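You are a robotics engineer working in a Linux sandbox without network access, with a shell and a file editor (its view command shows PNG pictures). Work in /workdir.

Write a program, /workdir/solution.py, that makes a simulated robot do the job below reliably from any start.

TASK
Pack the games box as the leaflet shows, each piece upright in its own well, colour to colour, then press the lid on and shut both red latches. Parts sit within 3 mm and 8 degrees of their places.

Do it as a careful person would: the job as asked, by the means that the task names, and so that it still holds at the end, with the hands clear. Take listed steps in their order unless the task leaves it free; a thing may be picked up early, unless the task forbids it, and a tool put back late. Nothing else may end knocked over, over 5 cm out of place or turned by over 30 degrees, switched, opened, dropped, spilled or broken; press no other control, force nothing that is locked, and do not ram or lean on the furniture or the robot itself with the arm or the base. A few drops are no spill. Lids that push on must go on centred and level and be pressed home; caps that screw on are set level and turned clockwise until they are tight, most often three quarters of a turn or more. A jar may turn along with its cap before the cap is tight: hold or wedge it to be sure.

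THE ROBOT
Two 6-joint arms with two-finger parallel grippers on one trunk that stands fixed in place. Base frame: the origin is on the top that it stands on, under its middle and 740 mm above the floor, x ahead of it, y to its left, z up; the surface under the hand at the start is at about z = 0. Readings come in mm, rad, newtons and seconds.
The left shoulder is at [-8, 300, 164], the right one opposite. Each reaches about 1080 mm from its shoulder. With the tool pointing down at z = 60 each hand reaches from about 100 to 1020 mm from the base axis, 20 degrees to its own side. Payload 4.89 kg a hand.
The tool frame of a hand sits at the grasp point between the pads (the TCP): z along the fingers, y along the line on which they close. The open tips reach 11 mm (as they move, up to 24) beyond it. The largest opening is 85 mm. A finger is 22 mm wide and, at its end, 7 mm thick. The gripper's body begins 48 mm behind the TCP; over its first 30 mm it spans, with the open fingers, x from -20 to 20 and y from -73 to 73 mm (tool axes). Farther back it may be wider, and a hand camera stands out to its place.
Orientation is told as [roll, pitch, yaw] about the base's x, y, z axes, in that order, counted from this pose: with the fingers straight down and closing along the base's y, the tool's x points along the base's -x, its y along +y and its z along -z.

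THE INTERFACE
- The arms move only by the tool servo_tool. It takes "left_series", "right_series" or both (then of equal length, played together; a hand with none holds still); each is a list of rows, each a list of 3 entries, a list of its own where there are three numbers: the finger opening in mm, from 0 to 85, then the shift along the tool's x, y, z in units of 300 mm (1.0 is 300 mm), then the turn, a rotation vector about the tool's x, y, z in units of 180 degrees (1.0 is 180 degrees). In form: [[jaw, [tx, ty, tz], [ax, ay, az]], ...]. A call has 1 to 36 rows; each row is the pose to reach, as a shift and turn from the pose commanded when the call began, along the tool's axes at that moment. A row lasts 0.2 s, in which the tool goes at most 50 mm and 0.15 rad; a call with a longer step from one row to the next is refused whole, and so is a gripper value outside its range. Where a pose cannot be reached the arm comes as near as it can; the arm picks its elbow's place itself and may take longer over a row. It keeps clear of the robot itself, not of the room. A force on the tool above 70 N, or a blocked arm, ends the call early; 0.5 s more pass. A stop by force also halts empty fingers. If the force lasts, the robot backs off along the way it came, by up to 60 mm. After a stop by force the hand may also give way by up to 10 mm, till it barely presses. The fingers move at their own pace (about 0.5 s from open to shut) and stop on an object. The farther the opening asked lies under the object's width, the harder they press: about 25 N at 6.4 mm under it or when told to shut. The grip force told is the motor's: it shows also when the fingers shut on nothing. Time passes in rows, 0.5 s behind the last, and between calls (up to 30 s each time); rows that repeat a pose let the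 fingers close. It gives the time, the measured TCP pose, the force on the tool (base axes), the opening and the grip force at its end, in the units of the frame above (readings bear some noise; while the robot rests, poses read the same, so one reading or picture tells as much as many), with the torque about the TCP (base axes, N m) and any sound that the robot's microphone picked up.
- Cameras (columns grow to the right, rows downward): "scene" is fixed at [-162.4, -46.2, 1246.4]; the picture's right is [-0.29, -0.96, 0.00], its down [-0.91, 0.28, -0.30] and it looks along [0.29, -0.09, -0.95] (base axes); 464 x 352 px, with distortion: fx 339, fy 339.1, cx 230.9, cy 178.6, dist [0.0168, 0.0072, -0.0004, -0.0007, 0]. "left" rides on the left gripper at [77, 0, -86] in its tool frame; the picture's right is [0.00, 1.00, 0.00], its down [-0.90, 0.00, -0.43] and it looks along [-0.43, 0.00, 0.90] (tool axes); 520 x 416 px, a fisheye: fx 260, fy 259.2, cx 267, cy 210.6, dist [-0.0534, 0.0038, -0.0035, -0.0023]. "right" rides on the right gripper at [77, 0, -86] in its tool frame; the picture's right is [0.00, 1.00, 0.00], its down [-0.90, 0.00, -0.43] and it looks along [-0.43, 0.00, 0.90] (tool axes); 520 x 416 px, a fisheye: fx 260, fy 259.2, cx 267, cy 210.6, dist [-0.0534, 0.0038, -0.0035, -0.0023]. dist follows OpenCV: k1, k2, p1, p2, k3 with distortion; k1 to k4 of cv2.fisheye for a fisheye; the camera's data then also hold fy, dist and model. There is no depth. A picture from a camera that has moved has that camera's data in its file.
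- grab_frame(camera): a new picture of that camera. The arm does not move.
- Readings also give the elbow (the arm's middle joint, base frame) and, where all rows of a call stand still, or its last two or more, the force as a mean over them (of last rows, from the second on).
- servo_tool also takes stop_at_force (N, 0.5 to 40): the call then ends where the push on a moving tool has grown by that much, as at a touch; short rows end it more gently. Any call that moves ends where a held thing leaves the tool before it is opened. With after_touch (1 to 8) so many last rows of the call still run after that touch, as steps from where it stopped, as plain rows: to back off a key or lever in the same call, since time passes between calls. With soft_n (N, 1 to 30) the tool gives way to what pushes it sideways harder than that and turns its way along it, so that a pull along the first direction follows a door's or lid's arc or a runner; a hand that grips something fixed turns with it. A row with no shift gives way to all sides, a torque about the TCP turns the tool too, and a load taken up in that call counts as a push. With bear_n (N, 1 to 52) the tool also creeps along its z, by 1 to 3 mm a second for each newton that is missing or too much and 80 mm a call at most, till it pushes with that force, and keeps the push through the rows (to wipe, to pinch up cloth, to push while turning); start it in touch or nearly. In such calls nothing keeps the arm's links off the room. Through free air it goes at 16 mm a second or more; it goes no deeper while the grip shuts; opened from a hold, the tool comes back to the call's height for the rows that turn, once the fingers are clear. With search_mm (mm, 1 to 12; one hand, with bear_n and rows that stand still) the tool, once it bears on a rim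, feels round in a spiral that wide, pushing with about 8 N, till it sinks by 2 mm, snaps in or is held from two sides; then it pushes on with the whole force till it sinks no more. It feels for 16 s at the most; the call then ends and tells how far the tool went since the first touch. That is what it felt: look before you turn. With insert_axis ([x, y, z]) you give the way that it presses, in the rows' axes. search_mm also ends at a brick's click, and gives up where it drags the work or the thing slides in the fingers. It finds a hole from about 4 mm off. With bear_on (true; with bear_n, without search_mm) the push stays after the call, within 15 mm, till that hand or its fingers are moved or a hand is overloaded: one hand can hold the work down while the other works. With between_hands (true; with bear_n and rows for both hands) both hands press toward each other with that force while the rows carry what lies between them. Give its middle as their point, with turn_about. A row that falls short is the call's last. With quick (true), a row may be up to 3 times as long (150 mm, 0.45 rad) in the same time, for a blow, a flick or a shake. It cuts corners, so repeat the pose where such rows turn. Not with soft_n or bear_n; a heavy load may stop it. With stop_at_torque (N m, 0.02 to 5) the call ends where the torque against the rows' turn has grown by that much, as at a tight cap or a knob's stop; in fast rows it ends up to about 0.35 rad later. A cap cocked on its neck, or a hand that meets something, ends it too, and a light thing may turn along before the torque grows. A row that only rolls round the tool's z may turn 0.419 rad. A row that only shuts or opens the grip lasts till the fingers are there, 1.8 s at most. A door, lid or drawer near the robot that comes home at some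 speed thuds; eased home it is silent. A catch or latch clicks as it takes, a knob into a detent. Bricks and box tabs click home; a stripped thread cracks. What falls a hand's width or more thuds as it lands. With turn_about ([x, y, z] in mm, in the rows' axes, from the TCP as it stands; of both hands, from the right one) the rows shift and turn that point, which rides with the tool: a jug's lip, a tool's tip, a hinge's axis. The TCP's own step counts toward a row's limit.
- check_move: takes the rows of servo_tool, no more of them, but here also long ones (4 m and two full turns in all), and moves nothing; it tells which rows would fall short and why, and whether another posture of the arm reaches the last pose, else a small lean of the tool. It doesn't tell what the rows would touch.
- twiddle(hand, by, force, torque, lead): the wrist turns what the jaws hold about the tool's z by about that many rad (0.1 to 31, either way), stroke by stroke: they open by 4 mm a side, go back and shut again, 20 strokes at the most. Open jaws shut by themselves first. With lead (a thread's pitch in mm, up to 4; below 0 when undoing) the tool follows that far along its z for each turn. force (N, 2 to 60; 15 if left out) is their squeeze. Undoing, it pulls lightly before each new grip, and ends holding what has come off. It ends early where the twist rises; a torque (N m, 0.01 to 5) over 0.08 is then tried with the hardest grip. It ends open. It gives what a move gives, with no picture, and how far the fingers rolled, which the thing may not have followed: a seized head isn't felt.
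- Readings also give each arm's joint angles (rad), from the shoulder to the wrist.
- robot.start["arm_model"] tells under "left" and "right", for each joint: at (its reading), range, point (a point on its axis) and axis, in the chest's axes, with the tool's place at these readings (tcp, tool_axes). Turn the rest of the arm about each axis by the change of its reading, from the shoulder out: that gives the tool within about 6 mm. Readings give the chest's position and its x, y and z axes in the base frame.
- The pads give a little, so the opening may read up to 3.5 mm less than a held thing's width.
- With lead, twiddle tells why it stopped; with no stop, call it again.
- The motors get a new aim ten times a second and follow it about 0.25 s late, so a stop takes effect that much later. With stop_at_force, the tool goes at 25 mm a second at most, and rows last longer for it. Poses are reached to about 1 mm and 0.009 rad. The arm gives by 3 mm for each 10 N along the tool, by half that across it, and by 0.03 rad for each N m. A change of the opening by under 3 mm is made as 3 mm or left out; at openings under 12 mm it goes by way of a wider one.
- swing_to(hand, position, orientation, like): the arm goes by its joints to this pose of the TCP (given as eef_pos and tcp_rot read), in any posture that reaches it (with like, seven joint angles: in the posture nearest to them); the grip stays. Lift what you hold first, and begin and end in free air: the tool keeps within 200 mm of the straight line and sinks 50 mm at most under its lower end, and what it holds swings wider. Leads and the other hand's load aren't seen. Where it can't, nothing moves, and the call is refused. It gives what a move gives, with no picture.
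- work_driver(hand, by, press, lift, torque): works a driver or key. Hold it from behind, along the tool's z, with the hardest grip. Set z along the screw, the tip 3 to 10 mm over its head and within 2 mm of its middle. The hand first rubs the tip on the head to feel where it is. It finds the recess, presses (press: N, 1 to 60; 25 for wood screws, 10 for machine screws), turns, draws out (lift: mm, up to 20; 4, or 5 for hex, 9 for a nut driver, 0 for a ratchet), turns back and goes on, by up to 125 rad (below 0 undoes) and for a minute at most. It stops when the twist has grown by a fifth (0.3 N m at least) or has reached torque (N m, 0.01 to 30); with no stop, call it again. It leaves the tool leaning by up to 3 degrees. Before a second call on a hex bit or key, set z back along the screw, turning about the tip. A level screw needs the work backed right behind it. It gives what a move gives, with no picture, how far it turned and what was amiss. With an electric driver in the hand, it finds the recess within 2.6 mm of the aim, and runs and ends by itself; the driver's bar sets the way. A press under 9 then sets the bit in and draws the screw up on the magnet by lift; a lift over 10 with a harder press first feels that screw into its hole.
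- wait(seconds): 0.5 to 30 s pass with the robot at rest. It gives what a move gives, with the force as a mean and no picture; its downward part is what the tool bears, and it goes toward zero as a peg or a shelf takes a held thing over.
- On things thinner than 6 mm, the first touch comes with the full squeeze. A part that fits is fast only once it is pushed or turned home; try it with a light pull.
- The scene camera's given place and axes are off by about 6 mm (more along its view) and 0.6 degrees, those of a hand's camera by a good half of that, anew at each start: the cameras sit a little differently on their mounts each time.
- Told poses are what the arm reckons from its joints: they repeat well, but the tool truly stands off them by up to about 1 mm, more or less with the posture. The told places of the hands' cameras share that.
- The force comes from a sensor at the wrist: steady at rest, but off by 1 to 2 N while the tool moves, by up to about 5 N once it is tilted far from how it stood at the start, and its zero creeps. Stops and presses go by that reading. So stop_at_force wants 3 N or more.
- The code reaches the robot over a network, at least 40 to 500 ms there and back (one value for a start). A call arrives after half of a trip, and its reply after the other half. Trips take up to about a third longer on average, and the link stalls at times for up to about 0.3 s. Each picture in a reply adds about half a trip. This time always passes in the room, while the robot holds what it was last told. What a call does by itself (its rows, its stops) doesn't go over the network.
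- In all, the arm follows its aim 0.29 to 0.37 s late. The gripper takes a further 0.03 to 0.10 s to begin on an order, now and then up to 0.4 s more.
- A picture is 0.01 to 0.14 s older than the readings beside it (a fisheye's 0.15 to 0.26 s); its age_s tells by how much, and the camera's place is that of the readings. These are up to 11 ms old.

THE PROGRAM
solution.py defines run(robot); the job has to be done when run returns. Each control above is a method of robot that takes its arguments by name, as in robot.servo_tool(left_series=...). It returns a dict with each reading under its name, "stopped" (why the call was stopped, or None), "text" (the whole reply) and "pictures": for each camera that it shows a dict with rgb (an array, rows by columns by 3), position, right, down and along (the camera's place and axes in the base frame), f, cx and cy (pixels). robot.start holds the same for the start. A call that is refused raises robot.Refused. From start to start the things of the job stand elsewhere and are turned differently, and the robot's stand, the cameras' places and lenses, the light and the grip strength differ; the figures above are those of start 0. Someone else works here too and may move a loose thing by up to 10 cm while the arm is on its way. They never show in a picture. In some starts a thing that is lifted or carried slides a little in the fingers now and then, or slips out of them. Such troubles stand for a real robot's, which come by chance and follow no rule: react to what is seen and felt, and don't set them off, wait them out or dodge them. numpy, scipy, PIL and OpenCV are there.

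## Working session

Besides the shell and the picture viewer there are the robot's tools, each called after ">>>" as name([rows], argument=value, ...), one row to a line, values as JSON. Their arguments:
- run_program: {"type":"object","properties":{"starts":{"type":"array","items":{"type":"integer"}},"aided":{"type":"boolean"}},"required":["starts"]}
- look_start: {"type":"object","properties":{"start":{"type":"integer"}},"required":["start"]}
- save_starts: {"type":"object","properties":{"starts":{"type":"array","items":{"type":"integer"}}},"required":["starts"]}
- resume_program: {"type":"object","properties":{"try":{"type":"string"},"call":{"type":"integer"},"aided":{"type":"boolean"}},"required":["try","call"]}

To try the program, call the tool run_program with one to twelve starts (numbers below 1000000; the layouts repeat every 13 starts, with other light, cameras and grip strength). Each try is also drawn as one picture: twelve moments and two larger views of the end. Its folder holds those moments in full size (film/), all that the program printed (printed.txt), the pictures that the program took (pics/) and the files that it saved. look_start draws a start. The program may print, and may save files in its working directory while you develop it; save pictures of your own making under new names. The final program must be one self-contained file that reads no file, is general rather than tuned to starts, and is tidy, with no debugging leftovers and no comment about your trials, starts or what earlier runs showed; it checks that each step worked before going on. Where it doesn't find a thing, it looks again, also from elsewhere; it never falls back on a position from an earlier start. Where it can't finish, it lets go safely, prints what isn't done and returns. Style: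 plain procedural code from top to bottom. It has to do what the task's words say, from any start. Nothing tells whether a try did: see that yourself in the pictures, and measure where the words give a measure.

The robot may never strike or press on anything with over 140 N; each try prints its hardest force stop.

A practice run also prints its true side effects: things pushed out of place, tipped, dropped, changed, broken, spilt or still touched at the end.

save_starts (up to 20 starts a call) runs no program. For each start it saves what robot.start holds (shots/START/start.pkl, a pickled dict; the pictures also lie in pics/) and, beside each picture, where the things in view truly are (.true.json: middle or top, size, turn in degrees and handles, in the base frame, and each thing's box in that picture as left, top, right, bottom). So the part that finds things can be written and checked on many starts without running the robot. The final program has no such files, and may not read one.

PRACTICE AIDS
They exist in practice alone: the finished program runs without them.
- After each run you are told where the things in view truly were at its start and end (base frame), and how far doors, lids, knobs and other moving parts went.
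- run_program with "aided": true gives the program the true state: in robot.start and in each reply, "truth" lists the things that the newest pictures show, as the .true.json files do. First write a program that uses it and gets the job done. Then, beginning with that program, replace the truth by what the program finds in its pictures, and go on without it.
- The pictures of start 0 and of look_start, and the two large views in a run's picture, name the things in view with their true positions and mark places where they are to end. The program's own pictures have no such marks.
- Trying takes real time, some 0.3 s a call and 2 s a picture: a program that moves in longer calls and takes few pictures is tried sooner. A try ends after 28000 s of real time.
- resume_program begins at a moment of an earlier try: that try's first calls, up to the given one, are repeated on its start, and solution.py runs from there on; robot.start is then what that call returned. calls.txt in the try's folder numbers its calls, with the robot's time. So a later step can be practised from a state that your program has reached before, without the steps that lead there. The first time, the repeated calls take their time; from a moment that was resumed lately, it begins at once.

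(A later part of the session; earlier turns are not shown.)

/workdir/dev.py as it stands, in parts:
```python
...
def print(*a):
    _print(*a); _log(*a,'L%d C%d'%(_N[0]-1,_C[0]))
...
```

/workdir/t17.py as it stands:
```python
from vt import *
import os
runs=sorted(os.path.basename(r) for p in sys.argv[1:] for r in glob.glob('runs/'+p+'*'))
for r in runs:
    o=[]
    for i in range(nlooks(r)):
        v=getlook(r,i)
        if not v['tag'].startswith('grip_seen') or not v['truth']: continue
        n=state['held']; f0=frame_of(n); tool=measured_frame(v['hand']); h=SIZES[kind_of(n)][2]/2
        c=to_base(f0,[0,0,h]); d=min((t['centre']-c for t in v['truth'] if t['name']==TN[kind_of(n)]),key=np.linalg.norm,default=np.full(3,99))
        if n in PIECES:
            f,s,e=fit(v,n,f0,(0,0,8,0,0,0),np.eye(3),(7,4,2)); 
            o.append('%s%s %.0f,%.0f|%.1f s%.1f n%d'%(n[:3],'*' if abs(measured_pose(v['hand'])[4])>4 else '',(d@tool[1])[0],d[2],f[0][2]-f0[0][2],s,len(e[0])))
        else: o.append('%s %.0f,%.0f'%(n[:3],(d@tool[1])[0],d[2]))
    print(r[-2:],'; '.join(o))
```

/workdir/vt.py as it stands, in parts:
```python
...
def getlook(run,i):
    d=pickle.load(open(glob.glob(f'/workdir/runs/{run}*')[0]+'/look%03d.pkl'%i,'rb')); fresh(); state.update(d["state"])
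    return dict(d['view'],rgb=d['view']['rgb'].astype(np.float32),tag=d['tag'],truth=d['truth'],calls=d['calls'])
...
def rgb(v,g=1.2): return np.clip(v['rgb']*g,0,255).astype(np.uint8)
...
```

>>> run_program(starts=[26,27,28,29,30,31,32,33,34,35,36,38], aided=true)

```text
start 26: the program ran to its end; ended at 300 s after 176 calls; force stops 0; side effects: none; picture: runs/029_start26/film.png
truly, at the start (base frame, mm): games box middle [200.0, 97.0, 29.0], turned 108.0 degrees; wooden insert middle [491.0, -269.0, 19.0], turned -37.0 degrees; pawn middle [209.0, -344.0, 20.0], turned -93.0 degrees; pawn middle [236.0, -115.0, 20.0], turned -90.0 degrees; pawn middle [246.0, -205.0, 20.0], turned 142.0 degrees; pawn middle [411.0, 100.0, 20.0], turned -169.0 degrees; die middle [40.0, -155.0, 11.0], turned 27.0 degrees; counter tub middle [179.0, -178.0, 17.0], turned -19.0 degrees; die middle [225.0, -390.0, 11.0], turned -116.0 degrees; counter tub middle [164.0, -329.0, 17.0], turned -20.0 degrees; sand timer middle [363.0, -37.0, 21.0], turned 81.0 degrees; card pack middle [427.0, -19.0, 21.0], turned 151.0 degrees; dice shaker middle [225.0, -286.0, 20.0], turned -5.0 degrees; games box lid middle [313.0, 409.0, 10.0], turned -172.0 degrees; games box left latch middle [248.0, -48.0, 32.0], turned to 118.1 degrees (shut 0.0, open 120.0); games box leaflet middle [582.0, 119.0, 133.0], turned -90.0 degrees
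truly, at the end (base frame, mm): games box middle [200.0, 97.0, 29.0], turned 108.0 degrees; wooden insert middle [201.0, 95.0, 23.0], turned 108.0 degrees; pawn middle [209.0, -344.0, 20.0], turned -93.0 degrees; pawn middle [236.0, -115.0, 20.0], turned -90.0 degrees; pawn middle [246.0, -205.0, 20.0], turned 142.0 degrees; pawn middle [411.0, 100.0, 20.0], turned -169.0 degrees; die middle [175.0, 172.0, 19.0], turned -162.0 degrees; counter tub middle [179.0, -178.0, 17.0], turned -19.0 degrees; die middle [226.0, 17.0, 19.0], turned 108.0 degrees; counter tub middle [164.0, -329.0, 17.0], turned -20.0 degrees; sand timer middle [363.0, -37.0, 21.0], turned 81.0 degrees; card pack middle [427.0, -19.0, 21.0], turned 151.0 degrees; dice shaker middle [225.0, -286.0, 20.0], turned -5.0 degrees; games box lid middle [313.0, 409.0, 10.0], turned -172.0 degrees; games box left latch middle [248.0, -48.0, 32.0], turned to 118.2 degrees (shut 0.0, open 120.0); games box right latch middle [152.0, 241.0, 32.0], turned to 118.2 degrees (shut 0.0, open 120.0)
truly, parts that move: games box left latch turns from 0 (shut) to 120 (open) degrees: 118.1 at the start, 118.1 to 118.2 on the way, 118.2 at the end; games box right latch turns from 0 (shut) to 120 (open) degrees: 118.1 at the start, 118.1 to 118.2 on the way, 118.2 at the end
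Setback: the right arm cannot go that way
Setback: the right arm cannot go that way
Setback: the right arm cannot go that way
Setback: the right arm cannot go that way
Setback: the right arm cannot go that way
Setback: the right arm cannot go that way
Setback: no clear route
Setback: no clear route
Setback: no clear route
Not done: the purple tub, the orange tub, the blue pawn, the green pawn, the yellow pawn, the red pawn, the shaker, the timer, the cards, the lid, pressing the lid home, the latches, sliding the box back
cpu 75 looks 22 calls 176

start 27: the program ran to its end; ended at 386 s after 237 calls; force stops 0; side effects: none; picture: runs/029_start27/film.png
truly, at the start (base frame, mm): games box middle [225.0, 89.0, 29.0], turned 9.0 degrees; wooden insert middle [533.0, -212.0, 19.0], turned -177.0 degrees; pawn middle [140.0, -202.0, 20.0], turned -179.0 degrees; pawn middle [451.0, -35.0, 20.0], turned 92.0 degrees; pawn middle [72.0, -239.0, 20.0], turned -100.0 degrees; pawn middle [339.0, -105.0, 20.0], turned 18.0 degrees; die middle [89.0, -295.0, 11.0], turned -67.0 degrees; counter tub middle [429.0, 24.0, 17.0], turned -95.0 degrees; die middle [234.0, -136.0, 11.0], turned -82.0 degrees; counter tub middle [159.0, -134.0, 17.0], turned 87.0 degrees; sand timer middle [389.0, 279.0, 21.0], turned -170.0 degrees; card pack middle [157.0, -259.0, 21.0], turned -57.0 degrees; dice shaker middle [295.0, -203.0, 20.0], turned 99.0 degrees; games box lid middle [312.0, 436.0, 10.0], turned -177.0 degrees; games box leaflet middle [586.0, 175.0, 133.0], turned -90.0 degrees; tennis ball middle [284.0, -339.0, 38.0], turned 124.0 degrees
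truly, at the end (base frame, mm): games box middle [225.0, 89.0, 29.0], turned 9.0 degrees; wooden insert middle [225.0, 89.0, 23.0], turned 10.0 degrees; pawn middle [140.0, -202.0, 20.0], turned -179.0 degrees; pawn middle [451.0, -35.0, 20.0], turned 92.0 degrees; pawn middle [72.0, -239.0, 20.0], turned -100.0 degrees; pawn middle [339.0, -105.0, 20.0], turned 18.0 degrees; die middle [89.0, -294.0, 11.0], turned -66.0 degrees; counter tub middle [429.0, 24.0, 17.0], turned -95.0 degrees; die middle [145.0, 76.0, 19.0], turned 9.0 degrees; counter tub middle [159.0, -134.0, 17.0], turned 87.0 degrees; sand timer middle [389.0, 279.0, 21.0], turned -170.0 degrees; card pack middle [157.0, -259.0, 21.0], turned -57.0 degrees; dice shaker middle [295.0, -203.0, 20.0], turned 99.0 degrees; games box lid middle [312.0, 436.0, 10.0], turned -177.0 degrees; tennis ball middle [284.0, -339.0, 38.0], turned 124.0 degrees; ball dish middle [284.0, -339.0, 15.0], turned -56.0 degrees
truly, parts that move: games box right latch turns from 0 (shut) to 120 (open) degrees: 118.1 at the start, 118.1 to 118.2 on the way, 118.2 at the end; games box left latch turns from 0 (shut) to 120 (open) degrees: 118.1 at the start, 118.1 to 118.2 on the way, 118.2 at the end
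Setback: the insert is not to be seen
Setback: the insert is not to be seen
Setback: the insert is not to be seen
Setback: the insert is not to be seen
Not done: the second die, the purple tub, the orange tub, the blue pawn, the green pawn, the yellow pawn, the red pawn, the shaker, the timer, the cards, the lid, pressing the lid home, the latches, sliding the box back
cpu 72 looks 27 calls 237

start 28: the program ran to its end; ended at 819 s after 547 calls; force stops 0; side effects: none; picture: runs/029_start28/film.png
truly, at the start (base frame, mm): games box middle [255.0, 159.0, 29.0], turned -90.0 degrees; wooden insert middle [559.0, -199.0, 19.0], turned -20.0 degrees; pawn middle [242.0, -110.0, 20.0], turned 28.0 degrees; pawn middle [76.0, -187.0, 20.0], turned 72.0 degrees; pawn middle [235.0, -183.0, 20.0], turned -176.0 degrees; pawn middle [52.0, 63.0, 20.0], turned -41.0 degrees; die middle [392.0, 204.0, 11.0], turned -165.0 degrees; counter tub middle [188.0, -71.0, 17.0], turned 175.0 degrees; counter tub middle [389.0, -19.0, 17.0], turned 164.0 degrees; sand timer middle [176.0, -9.0, 21.0], turned 120.0 degrees; card pack middle [407.0, 97.0, 21.0], turned 16.0 degrees; dice shaker middle [36.0, -81.0, 20.0], turned 31.0 degrees; games box lid middle [292.0, 464.0, 10.0], turned -178.0 degrees; games box leaflet middle [580.0, 140.0, 133.0], turned -88.0 degrees; games box right latch middle [255.0, 7.0, 32.0], turned to 118.0 degrees (shut 0.0, open 120.0); fan rotor middle [355.0, 655.0, 7.0], turned -90.0 degrees
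truly, at the end (base frame, mm): games box lid middle [256.0, 161.0, 55.0], turned 91.0 degrees; games box right latch middle [256.0, 27.0, 54.0], turned to -0.0 degrees (shut 0.0, open 120.0); games box left latch middle [255.0, 295.0, 54.0], turned to -0.0 degrees (shut 0.0, open 120.0); games box leaflet middle [580.0, 140.0, 133.0], turned -88.0 degrees
truly, parts that move: games box right latch turns from 0 (shut) to 120 (open) degrees: 118 at the start, -0 to 118.7 on the way, -0 at the end; games box left latch turns from 0 (shut) to 120 (open) degrees: 118 at the start, -0 to 118.6 on the way, -0 at the end
Setback: the lid slipped out of the fingers
The box is packed, its lid is on and both latches are shut.
cpu 119 looks 61 calls 547

start 29: the program ran to its end; ended at 876 s after 527 calls; force stops 0; side effects: none; picture: runs/029_start29/film.png
truly, at the start (base frame, mm): games box middle [251.0, 45.0, 29.0], turned -92.0 degrees; wooden insert middle [517.0, -343.0, 19.0], turned -164.0 degrees; pawn middle [141.0, -142.0, 20.0], turned 140.0 degrees; pawn middle [202.0, -305.0, 20.0], turned 121.0 degrees; pawn middle [397.0, -71.0, 20.0], turned 19.0 degrees; pawn middle [-11.0, -267.0, 20.0], turned -51.0 degrees; die middle [365.0, -145.0, 11.0], turned -154.0 degrees; counter tub middle [28.0, -109.0, 17.0], turned 3.0 degrees; die middle [264.0, -389.0, 11.0], turned 4.0 degrees; counter tub middle [33.0, -182.0, 17.0], turned -155.0 degrees; sand timer middle [242.0, -195.0, 21.0], turned -179.0 degrees; card pack middle [204.0, -400.0, 21.0], turned -84.0 degrees; dice shaker middle [292.0, -209.0, 20.0], turned 100.0 degrees; games box lid middle [298.0, 349.0, 10.0], turned 180.0 degrees; games box leaflet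 middle [571.0, 98.0, 133.0], turned -90.0 degrees; cedar block middle [385.0, -820.0, 9.0], turned 98.0 degrees
truly, at the end (base frame, mm): games box middle [250.0, 44.0, 29.0], turned -93.0 degrees; wooden insert middle [250.0, 45.0, 23.0], turned -93.0 degrees; pawn middle [206.0, 113.0, 28.0], turned 152.0 degrees; pawn middle [204.0, 70.0, 28.0], turned 58.0 degrees; pawn middle [201.0, 25.0, 28.0], turned 1.0 degrees; pawn middle [199.0, -18.0, 28.0], turned 171.0 degrees; die middle [254.0, 128.0, 19.0], turned -93.0 degrees; counter tub middle [252.0, 91.0, 24.0], turned 90.0 degrees; die middle [245.0, -37.0, 19.0], turned 177.0 degrees; counter tub middle [247.0, 1.0, 24.0], turned -173.0 degrees; sand timer middle [299.0, 114.0, 28.0], turned -107.0 degrees; dice shaker middle [291.0, -23.0, 27.0], turned -99.0 degrees; games box lid middle [250.0, 44.0, 55.0], turned 87.0 degrees; games box left latch middle [257.0, 178.0, 54.0], turned to -0.0 degrees (shut 0.0, open 120.0); games box right latch middle [243.0, -90.0, 54.0], turned to -0.0 degrees (shut 0.0, open 120.0); games box leaflet middle [571.0, 98.0, 133.0], turned -90.0 degrees
truly, parts that move: games box right latch turns from 0 (shut) to 120 (open) degrees: 118 at the start, -0 to 118.8 on the way, -0 at the end; games box left latch turns from 0 (shut) to 120 (open) degrees: 118 at the start, -0 to 118.6 on the way, -0 at the end
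Setback: the right arm cannot go that way
Setback: the right arm cannot go that way
Setback: the right arm cannot go that way
The box is packed, its lid is on and both latches are shut.
cpu 116 looks 60 calls 527

start 30: the program ran to its end; ended at 832 s after 494 calls; force stops 0; side effects: none; picture: runs/029_start30/film.png
truly, at the start (base frame, mm): games box middle [276.0, 120.0, 29.0], turned -90.0 degrees; wooden insert middle [530.0, -213.0, 19.0], turned -55.0 degrees; pawn middle [231.0, -183.0, 20.0], turned 109.0 degrees; pawn middle [200.0, -73.0, 20.0], turned -31.0 degrees; pawn middle [66.0, -42.0, 20.0], turned 0.0 degrees; pawn middle [144.0, -49.0, 20.0], turned 98.0 degrees; die middle [96.0, 138.0, 11.0], turned -3.0 degrees; counter tub middle [273.0, -268.0, 17.0], turned -15.0 degrees; die middle [29.0, -132.0, 11.0], turned -55.0 degrees; counter tub middle [94.0, 87.0, 17.0], turned -65.0 degrees; sand timer middle [404.0, 145.0, 21.0], turned 77.0 degrees; card pack middle [43.0, -230.0, 21.0], turned -86.0 degrees; dice shaker middle [342.0, -121.0, 20.0], turned -142.0 degrees; games box lid middle [310.0, 425.0, 10.0], turned -178.0 degrees; games box leaflet middle [564.0, 172.0, 133.0], turned -90.0 degrees; games box left latch middle [276.0, 272.0, 32.0], turned to 118.0 degrees (shut 0.0, open 120.0)
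truly, at the end (base frame, mm): games box lid middle [275.0, 119.0, 55.0], turned -91.0 degrees; games box left latch middle [277.0, 253.0, 54.0], turned to -0.0 degrees (shut 0.0, open 120.0); games box right latch middle [274.0, -15.0, 54.0], turned to -0.0 degrees (shut 0.0, open 120.0); games box leaflet middle [564.0, 172.0, 133.0], turned -90.0 degrees
truly, parts that move: games box left latch turns from 0 (shut) to 120 (open) degrees: 118 at the start, -0 to 118.7 on the way, -0 at the end; games box right latch turns from 0 (shut) to 120 (open) degrees: 118 at the start, -0 to 118.6 on the way, -0 at the end
The box is packed, its lid is on and both latches are shut.
cpu 114 looks 59 calls 494

start 31: the program ran to its end; ended at 553 s after 320 calls; force stops 0; side effects: none; picture: runs/029_start31/film.png
truly, at the start (base frame, mm): games box middle [263.0, 161.0, 29.0], turned -91.0 degrees; wooden insert middle [542.0, -217.0, 19.0], turned -99.0 degrees; pawn middle [445.0, 114.0, 20.0], turned 15.0 degrees; pawn middle [143.0, -209.0, 20.0], turned -87.0 degrees; die middle [363.0, -180.0, 11.0], turned 128.0 degrees; counter tub middle [393.0, 145.0, 17.0], turned 40.0 degrees; die middle [142.0, -37.0, 11.0], turned -133.0 degrees; counter tub middle [257.0, -183.0, 17.0], turned 174.0 degrees; sand timer middle [-31.0, -221.0, 21.0], turned -63.0 degrees; card pack middle [287.0, -23.0, 21.0], turned 9.0 degrees; dice shaker middle [369.0, -83.0, 20.0], turned -144.0 degrees; games box lid middle [306.0, 465.0, 10.0], turned -179.0 degrees; games box leaflet middle [581.0, 150.0, 133.0], turned -89.0 degrees; tennis ball middle [343.0, -380.0, 38.0], turned 57.0 degrees; ball dish middle [343.0, -380.0, 15.0], turned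 -123.0 degrees; games box right latch middle [259.0, 8.0, 32.0], turned to 118.0 degrees (shut 0.0, open 120.0)
truly, at the end (base frame, mm): games box middle [263.0, 160.0, 29.0], turned -92.0 degrees; wooden insert middle [264.0, 161.0, 23.0], turned -92.0 degrees; pawn middle [445.0, 114.0, 20.0], turned 15.0 degrees; pawn middle [35.0, -99.0, 20.0], turned -64.0 degrees; pawn middle [193.0, -196.0, 9.0], turned -82.0 degrees; pawn middle [216.0, 96.0, 28.0], turned 74.0 degrees; die middle [263.0, 79.0, 19.0], turned -92.0 degrees; counter tub middle [265.0, 207.0, 25.0], turned 143.0 degrees; die middle [266.0, 243.0, 19.0], turned 88.0 degrees; counter tub middle [263.0, 116.0, 25.0], turned 172.0 degrees; sand timer middle [-31.0, -221.0, 21.0], turned -63.0 degrees; card pack middle [287.0, -23.0, 21.0], turned 9.0 degrees; dice shaker middle [369.0, -83.0, 20.0], turned -144.0 degrees; games box lid middle [306.0, 465.0, 10.0], turned -179.0 degrees; games box right latch middle [258.0, 8.0, 32.0], turned to 118.7 degrees (shut 0.0, open 120.0); tennis ball middle [343.0, -380.0, 38.0], turned 57.0 degrees
truly, parts that move: games box right latch turns from 0 (shut) to 120 (open) degrees: 118 at the start, 118 to 118.7 on the way, 118.7 at the end; games box left latch turns from 0 (shut) to 120 (open) degrees: 118 at the start, 118 to 118.7 on the way, 118.7 at the end
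Setback: the green pawn slipped out of the fingers
Setback: the fingers missed the green pawn
Setback: the fingers missed the green pawn
Setback: the fingers missed the green pawn
Not done: the green pawn, the yellow pawn, the red pawn, the shaker, the timer, the cards, the lid, pressing the lid home, the latches, sliding the box back
cpu 101 looks 43 calls 320

start 32: the program ran to its end; ended at 802 s after 491 calls; force stops 0; side effects: games box/cap is still touched; picture: runs/029_start32/film.png
truly, at the start (base frame, mm): games box middle [303.0, 182.0, 29.0], turned -180.0 degrees; wooden insert middle [535.0, -229.0, 19.0], turned 142.0 degrees; pawn middle [284.0, -120.0, 20.0], turned -81.0 degrees; pawn middle [55.0, -105.0, 20.0], turned 114.0 degrees; pawn middle [141.0, -142.0, 20.0], turned 30.0 degrees; pawn middle [207.0, 3.0, 20.0], turned -179.0 degrees; die middle [365.0, -219.0, 11.0], turned -48.0 degrees; counter tub middle [86.0, 21.0, 17.0], turned 97.0 degrees; die middle [180.0, -253.0, 11.0], turned 141.0 degrees; counter tub middle [66.0, -197.0, 17.0], turned -39.0 degrees; sand timer middle [382.0, 4.0, 21.0], turned 35.0 degrees; card pack middle [208.0, -115.0, 21.0], turned 108.0 degrees; dice shaker middle [292.0, -14.0, 20.0], turned -59.0 degrees; games box lid middle [281.0, 408.0, 10.0], turned -179.0 degrees; games box leaflet middle [549.0, 158.0, 133.0], turned -91.0 degrees; games box left latch middle [456.0, 182.0, 33.0], turned to 117.8 degrees (shut 0.0, open 120.0)
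truly, at the end (base frame, mm): games box middle [300.0, 180.0, 29.0], turned -180.0 degrees; games box lid middle [304.0, 181.0, 89.0], turned 1.0 degrees; games box left latch middle [453.0, 181.0, 32.0], turned to 118.3 degrees (shut 0.0, open 120.0); games box right latch middle [148.0, 180.0, 32.0], turned to 118.7 degrees (shut 0.0, open 120.0); games box leaflet middle [549.0, 158.0, 133.0], turned -91.0 degrees
truly, parts that move: games box left latch turns from 0 (shut) to 120 (open) degrees: 117.8 at the start, 117.8 to 118.3 on the way, 118.3 at the end; games box right latch turns from 0 (shut) to 120 (open) degrees: 118.1 at the start, 118.1 to 118.7 on the way, 118.7 at the end
Setback: the lid does not go down onto the box
Setback: no clear route
Setback: no clear route
Setback: no clear route
Setback: no clear route
Setback: no clear route
Setback: no clear route
Setback: no clear route
Not done: the lid, pressing the lid home, the latches, sliding the box back
cpu 133 looks 60 calls 491

start 33: the program ran to its end; ended at 745 s after 537 calls; force stops 0; side effects: none; picture: runs/029_start33/film.png
truly, at the start (base frame, mm): games box middle [304.0, 222.0, 29.0], turned 170.0 degrees; wooden insert middle [485.0, -189.0, 19.0], turned -165.0 degrees; pawn middle [232.0, 81.0, 20.0], turned 66.0 degrees; pawn middle [334.0, -40.0, 20.0], turned -95.0 degrees; pawn middle [236.0, -250.0, 20.0], turned -57.0 degrees; pawn middle [231.0, -201.0, 20.0], turned -97.0 degrees; die middle [211.0, -103.0, 11.0], turned -19.0 degrees; counter tub middle [272.0, -32.0, 17.0], turned 86.0 degrees; die middle [297.0, -213.0, 11.0], turned 96.0 degrees; counter tub middle [379.0, -15.0, 17.0], turned -129.0 degrees; sand timer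 middle [195.0, 7.0, 21.0], turned 71.0 degrees; card pack middle [332.0, -128.0, 21.0], turned -81.0 degrees; dice shaker middle [162.0, -235.0, 20.0], turned 94.0 degrees; games box lid middle [317.0, 462.0, 10.0], turned 176.0 degrees; games box leaflet middle [578.0, 172.0, 133.0], turned -90.0 degrees; games box left latch middle [454.0, 196.0, 32.0], turned to 118.1 degrees (shut 0.0, open 120.0)
truly, at the end (base frame, mm): games box middle [304.0, 222.0, 29.0], turned 170.0 degrees; wooden insert middle [304.0, 220.0, 23.0], turned 170.0 degrees; pawn middle [377.0, 256.0, 28.0], turned 62.0 degrees; pawn middle [334.0, 263.0, 28.0], turned -150.0 degrees; pawn middle [291.0, 270.0, 28.0], turned -67.0 degrees; pawn middle [247.0, 277.0, 28.0], turned 43.0 degrees; die middle [385.0, 207.0, 19.0], turned 80.0 degrees; counter tub middle [349.0, 213.0, 24.0], turned -89.0 degrees; die middle [224.0, 234.0, 19.0], turned -100.0 degrees; counter tub middle [260.0, 228.0, 25.0], turned -125.0 degrees; sand timer middle [365.0, 164.0, 29.0], turned 166.0 degrees; card pack middle [300.0, 175.0, 29.0], turned -9.0 degrees; dice shaker middle [231.0, 189.0, 28.0], turned -66.0 degrees; games box lid middle [320.0, 346.0, 45.0], turned 172.0 degrees; games box left latch middle [454.0, 196.0, 32.0], turned to 118.5 degrees (shut 0.0, open 120.0); games box leaflet middle [578.0, 172.0, 133.0], turned -90.0 degrees
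truly, parts that move: games box left latch turns from 0 (shut) to 120 (open) degrees: 118.1 at the start, 118.1 to 118.5 on the way, 118.5 at the end; games box right latch turns from 0 (shut) to 120 (open) degrees: 118.1 at the start, 118.1 to 118.5 on the way, 118.5 at the end
Setback: the lid slipped out of the fingers
Setback: the box could not be measured
Setback: the box could not be measured
Setback: the box could not be measured
Not done: the lid, pressing the lid home, the latches, sliding the box back
cpu 132 looks 73 calls 537

start 34: the program ran to its end; ended at 518 s after 274 calls; force stops 0; side effects: none; picture: runs/029_start34/film.png
truly, at the start (base frame, mm): games box middle [318.0, -19.0, 29.0], turned 0.0 degrees; wooden insert middle [493.0, -254.0, 19.0], turned 80.0 degrees; pawn middle [197.0, -323.0, 20.0], turned 89.0 degrees; pawn middle [49.0, -235.0, 20.0], turned 158.0 degrees; pawn middle [198.0, -395.0, 20.0], turned -41.0 degrees; pawn middle [94.0, -107.0, 20.0], turned -116.0 degrees; die middle [145.0, -28.0, 11.0], turned 93.0 degrees; counter tub middle [262.0, -248.0, 17.0], turned 163.0 degrees; die middle [198.0, -149.0, 11.0], turned -68.0 degrees; counter tub middle [304.0, -329.0, 17.0], turned -53.0 degrees; sand timer middle [213.0, 109.0, 21.0], turned -3.0 degrees; card pack middle [188.0, -198.0, 21.0], turned -10.0 degrees; dice shaker middle [31.0, -90.0, 20.0], turned 129.0 degrees; games box lid middle [299.0, 368.0, 10.0], turned -174.0 degrees; games box right latch middle [470.0, -19.0, 32.0], turned to 118.1 degrees (shut 0.0, open 120.0); games box leaflet middle [569.0, 100.0, 133.0], turned -90.0 degrees
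truly, at the end (base frame, mm): games box middle [318.0, -22.0, 29.0], turned 0.0 degrees; wooden insert middle [319.0, -22.0, 23.0], turned 0.0 degrees; pawn middle [197.0, -323.0, 20.0], turned 89.0 degrees; pawn middle [49.0, -235.0, 20.0], turned 158.0 degrees; pawn middle [198.0, -395.0, 20.0], turned -41.0 degrees; pawn middle [385.0, -68.0, 28.0], turned 4.0 degrees; die middle [401.0, -22.0, 19.0], turned -90.0 degrees; counter tub middle [274.0, -24.0, 25.0], turned -9.0 degrees; die middle [238.0, -23.0, 19.0], turned -180.0 degrees; counter tub middle [365.0, -22.0, 25.0], turned -53.0 degrees; sand timer middle [213.0, 109.0, 21.0], turned -3.0 degrees; card pack middle [188.0, -198.0, 21.0], turned -10.0 degrees; dice shaker middle [31.0, -90.0, 20.0], turned 129.0 degrees; games box lid middle [299.0, 368.0, 10.0], turned -174.0 degrees; games box right latch middle [470.0, -21.0, 32.0], turned to 119.1 degrees (shut 0.0, open 120.0); games box left latch middle [165.0, -23.0, 32.0], turned to 119.1 degrees (shut 0.0, open 120.0)
truly, parts that move: games box right latch turns from 0 (shut) to 120 (open) degrees: 118.1 at the start, 118.1 to 119.1 on the way, 119.1 at the end; games box left latch turns from 0 (shut) to 120 (open) degrees: 118.1 at the start, 118.1 to 119.1 on the way, 119.1 at the end
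Setback: the right arm cannot go that way
Setback: the right arm cannot go that way
Setback: no clear route
Setback: no clear route
Setback: no clear route
Setback: no clear route
Not done: the green pawn, the yellow pawn, the red pawn, the shaker, the timer, the cards, the lid, pressing the lid home, the latches, sliding the box back
cpu 99 looks 36 calls 274

start 35: the program ran to its end; ended at 773 s after 510 calls; force stops 0; side effects: none; picture: runs/029_start35/film.png
truly, at the start (base frame, mm): games box middle [275.0, 146.0, 29.0], turned -90.0 degrees; wooden insert middle [505.0, -211.0, 19.0], turned -150.0 degrees; pawn middle [208.0, -212.0, 20.0], turned 16.0 degrees; pawn middle [173.0, -158.0, 20.0], turned 99.0 degrees; pawn middle [230.0, -299.0, 20.0], turned 124.0 degrees; pawn middle [365.0, -29.0, 20.0], turned -119.0 degrees; die middle [422.0, -16.0, 11.0], turned 65.0 degrees; counter tub middle [142.0, -243.0, 17.0], turned -121.0 degrees; die middle [190.0, -342.0, 11.0], turned 98.0 degrees; counter tub middle [263.0, -129.0, 17.0], turned -154.0 degrees; sand timer middle [422.0, 118.0, 21.0], turned 140.0 degrees; card pack middle [182.0, -97.0, 21.0], turned -139.0 degrees; dice shaker middle [138.0, -9.0, 20.0], turned 167.0 degrees; games box lid middle [309.0, 451.0, 10.0], turned -178.0 degrees; games box leaflet middle [584.0, 170.0, 133.0], turned -90.0 degrees; games box left latch middle [274.0, 299.0, 32.0], turned to 118.0 degrees (shut 0.0, open 120.0)
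truly, at the end (base frame, mm): games box lid middle [276.0, 149.0, 55.0], turned 90.0 degrees; games box right latch middle [275.0, 15.0, 54.0], turned to -0.0 degrees (shut 0.0, open 120.0); games box left latch middle [277.0, 283.0, 54.0], turned to -0.0 degrees (shut 0.0, open 120.0); games box leaflet middle [584.0, 170.0, 133.0], turned -90.0 degrees
truly, parts that move: games box left latch turns from 0 (shut) to 120 (open) degrees: 118 at the start, -0 to 119.3 on the way, -0 at the end; games box right latch turns from 0 (shut) to 120 (open) degrees: 118 at the start, -0 to 119.6 on the way, -0 at the end
Setback: the right arm cannot go that way
The box is packed, its lid is on and both latches are shut.
cpu 119 looks 60 calls 510

start 36: the program ran to its end; ended at 760 s after 460 calls; force stops 0; side effects: none; picture: runs/029_start36/film.png
truly, at the start (base frame, mm): games box middle [286.0, 16.0, 29.0], turned -88.0 degrees; wooden insert middle [461.0, -321.0, 19.0], turned -81.0 degrees; pawn middle [58.0, -69.0, 20.0], turned -123.0 degrees; pawn middle [100.0, -163.0, 20.0], turned -161.0 degrees; pawn middle [263.0, -244.0, 20.0], turned 28.0 degrees; pawn middle [203.0, -372.0, 20.0], turned -153.0 degrees; die middle [155.0, -16.0, 11.0], turned -73.0 degrees; counter tub middle [283.0, -333.0, 17.0], turned 100.0 degrees; die middle [432.0, -90.0, 11.0], turned -160.0 degrees; counter tub middle [426.0, -22.0, 17.0], turned -64.0 degrees; sand timer middle [14.0, -233.0, 21.0], turned 80.0 degrees; card pack middle [232.0, -175.0, 21.0], turned 84.0 degrees; dice shaker middle [312.0, -207.0, 20.0], turned 79.0 degrees; games box lid middle [311.0, 322.0, 10.0], turned -176.0 degrees; games box leaflet middle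 [585.0, 89.0, 133.0], turned -90.0 degrees; tennis ball middle [324.0, -511.0, 38.0], turned 85.0 degrees
truly, at the end (base frame, mm): games box middle [286.0, 16.0, 29.0], turned -88.0 degrees; wooden insert middle [286.0, 15.0, 23.0], turned -88.0 degrees; pawn middle [237.0, 79.0, 28.0], turned -137.0 degrees; pawn middle [239.0, 35.0, 28.0], turned 140.0 degrees; pawn middle [240.0, -9.0, 28.0], turned 59.0 degrees; pawn middle [241.0, -52.0, 28.0], turned 14.0 degrees; die middle [289.0, -68.0, 19.0], turned 2.0 degrees; counter tub middle [286.0, 60.0, 24.0], turned -79.0 degrees; die middle [284.0, 97.0, 19.0], turned -88.0 degrees; counter tub middle [288.0, -31.0, 24.0], turned -122.0 degrees; sand timer middle [330.0, 86.0, 28.0], turned -159.0 degrees; card pack middle [332.0, 20.0, 29.0], turned 92.0 degrees; dice shaker middle [333.0, -50.0, 27.0], turned -100.0 degrees; games box lid middle [284.0, 35.0, 68.0], turned 95.0 degrees; games box left latch middle [281.0, 168.0, 32.0], turned to 118.5 degrees (shut 0.0, open 120.0); games box right latch middle [291.0, -137.0, 32.0], turned to 118.5 degrees (shut 0.0, open 120.0)
truly, parts that move: games box left latch turns from 0 (shut) to 120 (open) degrees: 118 at the start, 118 to 118.5 on the way, 118.5 at the end; games box right latch turns from 0 (shut) to 120 (open) degrees: 118 at the start, 118 to 118.5 on the way, 118.5 at the end
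Setback: the lid slipped out of the fingers
Setback: the lid slipped out of the fingers
Setback: no room to take the lid
Setback: no room to take the lid
Not done: the lid, pressing the lid home, the latches, sliding the box back
cpu 113 looks 56 calls 460

start 38: the program ran to its end; ended at 868 s after 508 calls; force stops 0; side effects: none; picture: runs/029_start38/film.png
truly, at the start (base frame, mm): games box middle [268.0, 121.0, 29.0], turned -89.0 degrees; wooden insert middle [448.0, -201.0, 19.0], turned -89.0 degrees; pawn middle [418.0, 46.0, 20.0], turned 149.0 degrees; pawn middle [114.0, -208.0, 20.0], turned -20.0 degrees; pawn middle [161.0, -368.0, 20.0], turned -101.0 degrees; pawn middle [290.0, -110.0, 20.0], turned 11.0 degrees; die middle [228.0, -264.0, 11.0], turned -1.0 degrees; counter tub middle [341.0, -107.0, 17.0], turned -12.0 degrees; die middle [151.0, -141.0, 11.0], turned -75.0 degrees; counter tub middle [163.0, -193.0, 17.0], turned -8.0 degrees; card pack middle [415.0, 117.0, 21.0], turned 168.0 degrees; dice shaker middle [221.0, -92.0, 20.0], turned -48.0 degrees; games box lid middle [298.0, 426.0, 10.0], turned -177.0 degrees; games box leaflet middle [586.0, 223.0, 133.0], turned -90.0 degrees; games box right latch middle [271.0, -32.0, 32.0], turned to 118.0 degrees (shut 0.0, open 120.0); tennis ball middle [310.0, -350.0, 38.0], turned 87.0 degrees
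truly, at the end (base frame, mm): games box lid middle [268.0, 124.0, 55.0], turned 91.0 degrees; games box right latch middle [270.0, -10.0, 54.0], turned to -0.0 degrees (shut 0.0, open 120.0); games box left latch middle [266.0, 259.0, 54.0], turned to -0.0 degrees (shut 0.0, open 120.0); games box leaflet middle [586.0, 223.0, 133.0], turned -90.0 degrees
truly, parts that move: games box right latch turns from 0 (shut) to 120 (open) degrees: 118 at the start, -0 to 119.3 on the way, -0 at the end; games box left latch turns from 0 (shut) to 120 (open) degrees: 118 at the start, -0 to 119 on the way, -0 at the end
Setback: the left arm cannot go that way
Setback: the left arm cannot go that way
The box is packed, its lid is on and both latches are shut.
cpu 117 looks 59 calls 508
```

```bash
cd /workdir && for s in 28 33 36 31 32; do echo == $s; grep -n -i -B2 -A5 "left the\|not go down" runs/029_start$s/log.txt | cut -c1-200| head -24; done; grep -h short runs/029*/log.txt | cut -c1-250
```

```text
== 28
29-  621       search: ['the right tool went since the first touch: [1.4, 0.0, -9.8]']
30-  663 take lid left [291.3 463.9  35.7   1.9   7.9] w26.9 dx-4.5 L51 C442
31:  664       stopped stopped in row 6 (left hand): the held thing left the tool; the commanded pose is now the measured one call 445
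32-  666 fallen lid at [315.3 397.9  76.1] L51 C445
33-  666 Setback: the lid slipped out of the fingers L51 C445
34-  692 take lid left [316.2 448.5  34.4   5.8  -0. ] w27.2 dx14.9 L54 C467
35-  705       heard snap call 480
36-  710 lower -0.4 at [253.9 144.2  79.9 -90.    0.2] miss [0.4 0.1] L55
== 33
27-  626 mount_from [ 2.7 -2.  -4.6] [0.04, -0.22, 0.16] q0.79
28-  649 take lid left [316.4 461.4  34.3  -3.3   0.4] w26.8 dx0.2 L52 C444
29:  650       stopped stopped in row 10 (left hand): the held thing left the tool; the commanded pose is now the measured one call 447
30-  653 fallen lid at [305.5 266.  115.7] L52 C447
31-  653 Setback: the lid slipped out of the fingers L52 C447
32-  674 search box (303.3,221.8,0.0,170.2) L55
33-  683 search box (302.8,221.6,0.0,170.3) L57
34-  690 search box (302.8,221.9,0.0,170.2) L59
== 36
27-  682 mount_from [-2.   0.9 -4.9] [-0.15, 0.17, 0.24] q0.93
28-  710 take lid left [311.1 319.9  34.7   4.   -0.4] w26.9 dx0.5 L52 C425
29:  711       stopped stopped in row 5 (left hand): the held thing left the tool; the commanded pose is now the measured one call 428
30-  713 fallen lid at [307.4 281.2 115.9] L52 C428
31-  713 Setback: the lid slipped out of the fingers L52 C428
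32-  745 take lid left [313.2 322.9  34.1   3.2  -0.1] w26.9 dx-0.5 L55 C451
33:  746       stopped stopped in row 18 (left hand): the held thing left the tool; the commanded pose is now the measured one call 454
34-  751 fallen lid at [285.2  14.2  78.6] L55 C454
35-  751 Setback: the lid slipped out of the fingers L55 C454
36-  754 Setback: no room to take the lid L55 C456
37-  757 Setback: no room to take the lid L55 C458
38-  760 Not done: the lid, pressing the lid home, the latches, sliding the box back L55 C460
== 31
16-  411 lower -0.6 at [ 215.3   96.5   49.5 -136.6  -12. ] miss [0.2 0.3] L29
17-  433 take green pawn right [ 142.8 -209.5   41.8  194.9  -12.1] w14.0 dx8.5 L31 C242
18:  434       stopped stopped in row 3 (right hand): the held thing left the tool; the commanded pose is now the measured one call 245
19-  436 fallen green pawn at [ 142.5 -208.7   99. ] L31 C245
20-  436 Setback: the green pawn slipped out of the fingers L31 C245
21-  452 search green pawn (172.0,-198.1,0.0,0.0) L33
22-  464 search green pawn (169.7,-200.3,0.0,0.0) L35
23-  486 Setback: the fingers missed the green pawn L36 C277
== 32
29-  753 take lid left [280.3 408.6  35.2   0.6   8. ] w26.7 dx-4.4 L58 C460
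30-  776 lower 12.1 at [ 300.9  181.5   81.5 -179.4   15.6] miss [ 0.1 -0.2] L59
31:  776 Setback: the lid does not go down onto the box L59 C477
32-  779 Setback: no clear route L59 C479
33-  783 Setback: no clear route L59 C481
34-  787 Setback: no clear route L59 C483
35-  791 Setback: no clear route L59 C485
36-  795 Setback: no clear route L59 C487
  176       short fall short: row 6, 7, 8, 9 (row 6: the arm would meet the robot's body; short by 4.0 mm and 0.0 rad; no clear posture reaches the last pose from here; it does w at [ 225.8 -391.3   83.9  -25.9   30.1]
  262       short fall short: row 15, 16, 17 (row 15: the arm would meet the robot's body; short by 12.0 mm and 0.105 rad; no clear posture reaches the last pose from here; it do at [ 169.2 -120.1  114.1  -42.3  -12.4]
  264       short fall short: row 27, 28, 29, 30, 31 (row 27: the arm would meet the robot's body; short by 27.0 mm and 0.0 rad; no clear posture reaches the last pose from here; at [ 169.4 -120.   115.2  -42.3  -12.4]
  269       short fall short: row 17, 18, 19, 20, 21 (row 17: the arm would meet the robot's body; short by 6.0 mm and 0.07 rad; no clear posture reaches the last pose from here; at [ 169.4 -119.9  115.2  -42.3  -12.4]
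  274       short fall short: row 17, 18, 19 (row 17: the arm would meet the robot's body; short by 11.0 mm and 0.052 rad; no clear posture reaches the last pose from here; it do at [ 169.4 -120.   115.2  -42.3  -12.4]
  279       short fall short: row 25, 26, 27 (row 25: the arm would meet the robot's body; short by 41.0 mm and 0.0 rad; no clear posture reaches the last pose from here; it does at [ 169.4 -119.9  115.1  -42.3  -12.8]
  654       short fall short: row 10, 11, 12, 13 (row 10: the arm would meet the robot's body; short by 42.0 mm and 0.0 rad; no clear posture reaches the last pose from here; it  at [ 249.6 -366.7  360.9 -138.8  -18.1]
  658       short fall short: row 11, 12, 13 (row 11: the arm would meet the robot's body; short by 12.0 mm and 0.122 rad; no clear posture reaches the last pose from here; it do at [ 249.  -366.2  360.9 -138.7  -18.2]
  667       short fall short: row 8, 9, 10, 11 (row 8: the arm would meet the robot's body; short by 12.0 mm and 0.0 rad; another posture of the arm reaches the last pose) at [ 245.2 -391.7  361.4  -14.9   23.3]
  485       short fall short: row 18, 19, 20 (row 18: the arm would meet the robot's body; short by 8.0 mm and 0.052 rad; no clear posture reaches the last pose from here; it doe at [385.1 -70.  102.7 -59.2   0.4]
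  491       short fall short: row 27, 28, 29 (row 27: the arm would meet the robot's body; short by 17.0 mm and 0.0 rad; no clear posture reaches the last pose from here; it does at [385.1 -69.9 114.6 -59.2   0.4]
  184       short fall short: row 16 (row 16: the arm would meet the robot's body; short by 6.0 mm and 0.052 rad; another posture of the arm reaches the last pose) at [224.4 -94.2 113.9 -55.  -11.8]
  417       short fall short: row 12, 13 (row 12: the arm would meet the other arm; short by 29.0 mm and 0.0 rad; no clear posture reaches the last pose from here; it does with t at [ 199.7 -188.1  115.8  -68.4   -7.8]
  420       short fall short: row 17, 18 (row 17: the arm would meet the other arm; short by 29.0 mm and 0.0 rad; no clear posture reaches the last pose from here; it does with t at [ 200.2 -188.2  115.8  -68.6   -8. ]
```

```bash
cd /workdir && python t17.py 029 2>&1 | sed 's/|[^;]*//g' | cut -c1-260; grep -h "take lid\|take insert" runs/0*/log.txt | cut -c1-100 | tail -40
```

```text
26 ins -1,8; fir* -0,1; sec 0,1
27 ins 0,12; fir 1,-0; sec* 0,-0; sec* 1,0; sec* 0,-0; sec* 1,0
28 ins 1,12; fir -1,-0; sec* 0,-0; pur -0,0; ora -1,3; blu 1,-0; gre 1,-0; yel* 1,0; red 1,-0; sha -0,-0; tim -1,-0; car 0,0; lid 0,0
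29 ins -0,13; fir -1,0; sec 0,0; pur* 1,0; ora -1,-0; blu 0,0; gre -0,-1; yel -1,0; red -1,0; sha 2,0; tim -0,1; car* 0,-0; lid -1,-0
30 ins 1,12; fir 1,-0; sec -1,-0; pur* -1,0; ora 1,0; blu -1,0; gre* -1,-0; yel 0,-0; red 0,1; sha 0,1; tim 0,-0; car* 1,0; lid 1,-1
31 ins 0,11; fir 0,-1; sec 0,-4; pur 0,-0; ora -1,-0; blu* 1,-0
32 ins 0,12; fir 0,-0; sec* 0,0; pur -0,-0; ora* -1,0; blu 1,-0; gre 0,-0; yel -0,0; red -1,0; sha -0,0; tim -2,-0; car -1,0; lid 0,-1
33 ins -1,13; fir -1,0; sec 1,-1; pur -0,0; ora -0,1; blu 0,-0; gre* -0,1; yel -1,0; red -1,-0; sha* 1,-0; tim 0,0; car 0,0
34 ins 0,12; fir -1,-2; sec 1,-1; pur 1,0; ora 2,-5; blu 2,-0
35 ins -1,12; fir -1,-1; sec* 0,0; pur -0,1; ora -1,0; blu 1,-2; gre 1,0; yel -0,0; red 0,-1; sha 1,0; tim -1,-5; car -1,0; lid 0,-1
36 ins -1,13; fir -1,0; sec 0,-0; pur 0,0; ora* -1,0; blu* -1,-0; gre -0,-1; yel -1,0; red -1,-0; sha 0,0; tim* -1,0; car -1,0
38 ins 0,12; fir 0,-1; sec* -0,0; pur 0,0; ora -0,0; blu -1,-0; gre* 1,-0; yel -1,0; red -1,0; sha 1,1; tim -1,0; car -1,-4; lid 1,0
  111 take insert right [ 491.2 -269.2   42.6  143.    -0. ] w12.0 dx-0.2 L11 C44
  599 take lid left [313.4 409.2  34.8   8.   -0.1] w27.2 dx0.1 L52 C315
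  106 take insert right [ 533.4 -212.4   43.1    3.2   -0.1] w11.9 dx0.2 L11 C43
  123 take insert right [ 558.2 -198.7   42.9  160.3    0.4] w12.0 dx-0.3 L10 C42
  120 take insert right [ 562.8 -275.7   43.1   14.5   -0.1] w12.0 dx0.3 L13 C49
  640 take lid left [311.9 349.2  34.4   0.    0.3] w26.9 dx14.6 L60 C342
  134 take insert right [ 542.5 -217.3   43.1   81.4   -0. ] w12.0 dx-0.1 L13 C52
  703 take lid left [320.2 464.   34.    0.4   0.3] w26.8 dx14.8 L57 C338
  109 take insert right [ 534.5 -228.3   42.5  142.3    0.4] w12.0 dx0.4 L11 C44
  570 take lid left [282.4 408.   35.5   0.6   8.3] w26.8 dx-4.4 L52 C323
  115 take insert right [ 485.6 -189.    42.2   15.1   -0. ] w12.0 dx-0.5 L11 C47
  637 take lid left [317.5 461.2  34.6  -3.4  -0.3] w26.9 dx0.4 L55 C344
  108 take insert right [ 493.3 -254.6   42.6   80.2    0.4] w12.0 dx-0.2 L11 C44
  123 take insert right [ 491.8 -269.2   42.2  142.8    0.3] w12.0 dx-0.3 L11 C59
  137 take insert right [ 552.8 -123.8   42.4    1.5    0.5] w12.1 dx-0.5 L13 C70
  121 take insert right [ 558.9 -198.8   42.5  161.1   -0.1] w12.0 dx-0.4 L10 C59
  663 take lid left [291.3 463.9  35.7   1.9   7.9] w26.9 dx-4.5 L51 C442
  692 take lid left [316.2 448.5  34.4   5.8  -0. ] w27.2 dx14.9 L54 C467
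  131 take insert right [ 517.5 -342.    42.6   16.4   -0. ] w12.0 dx0.0 L11 C59
  730 take lid right [297.7 348.9  34.2  -0.3  -0.1] w26.9 dx-0.1 L52 C439
  135 take insert right [ 530.4 -212.3   42.9  124.3    0.1] w11.9 dx-0.2 L11 C61
  711 take lid left [324.7 425.9  34.6   1.5   0.2] w27.3 dx13.7 L52 C422
  150 take insert right [ 541.2 -217.    42.8   81.3    0.2] w12.0 dx-0.5 L13 C71
  131 take insert right [ 534.7 -228.2   43.1  142.3    0.1] w11.9 dx-0.3 L11 C59
  753 take lid left [280.3 408.6  35.2   0.6   8. ] w26.7 dx-4.4 L58 C460
  123 take insert right [ 484.8 -189.8   42.8   15.2    0. ] w12.0 dx0.0 L11 C62
  649 take lid left [316.4 461.4  34.3  -3.3   0.4] w26.8 dx0.2 L52 C444
  137 take insert right [ 493.1 -253.6   43.2   80.1   -0. ] w12.0 dx1.1 L11 C63
  123 take insert right [ 453.5 -262.1   43.4   28.7    0.1] w12.1 dx0.1 L12 C63
  649 take lid left [323.1 450.3  33.9   2.3  -0.1] w26.8 dx14.7 L53 C431
  134 take insert right [ 461.8 -321.8   43.7   98.7   -0.2] w12.0 dx0.1 L11 C59
  710 take lid left [311.1 319.9  34.7   4.   -0.4] w26.9 dx0.5 L52 C425
  745 take lid left [313.2 322.9  34.1   3.2  -0.1] w26.9 dx-0.5 L55 C451
  129 take insert right [ 448.6 -201.4   42.4   91.3   -0.2] w12.0 dx-0.0 L11 C59
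  726 take lid left [298.2 426.   36.4   2.7   8.1] w26.8 dx-5.4 L52 C430
```

```bash
cd /workdir && cat > t18.py <<'E'
from vt import *
v=getlook('029_start36',52); a=rgb(v)
v=getlook('029_start32',59); b=rgb(v)
v=getlook('029_start30',54); c=rgb(v); print(v['tag'])
v=getlook('029_start33',53); d=rgb(v)
cv2.imwrite('v/a.png',cv2.resize(np.vstack([np.hstack([a,b]),np.hstack([c,d])]),None,fx=1.3,fy=1.3)[...,::-1])
E
python t18.py
```

```text
look_over<observe
```

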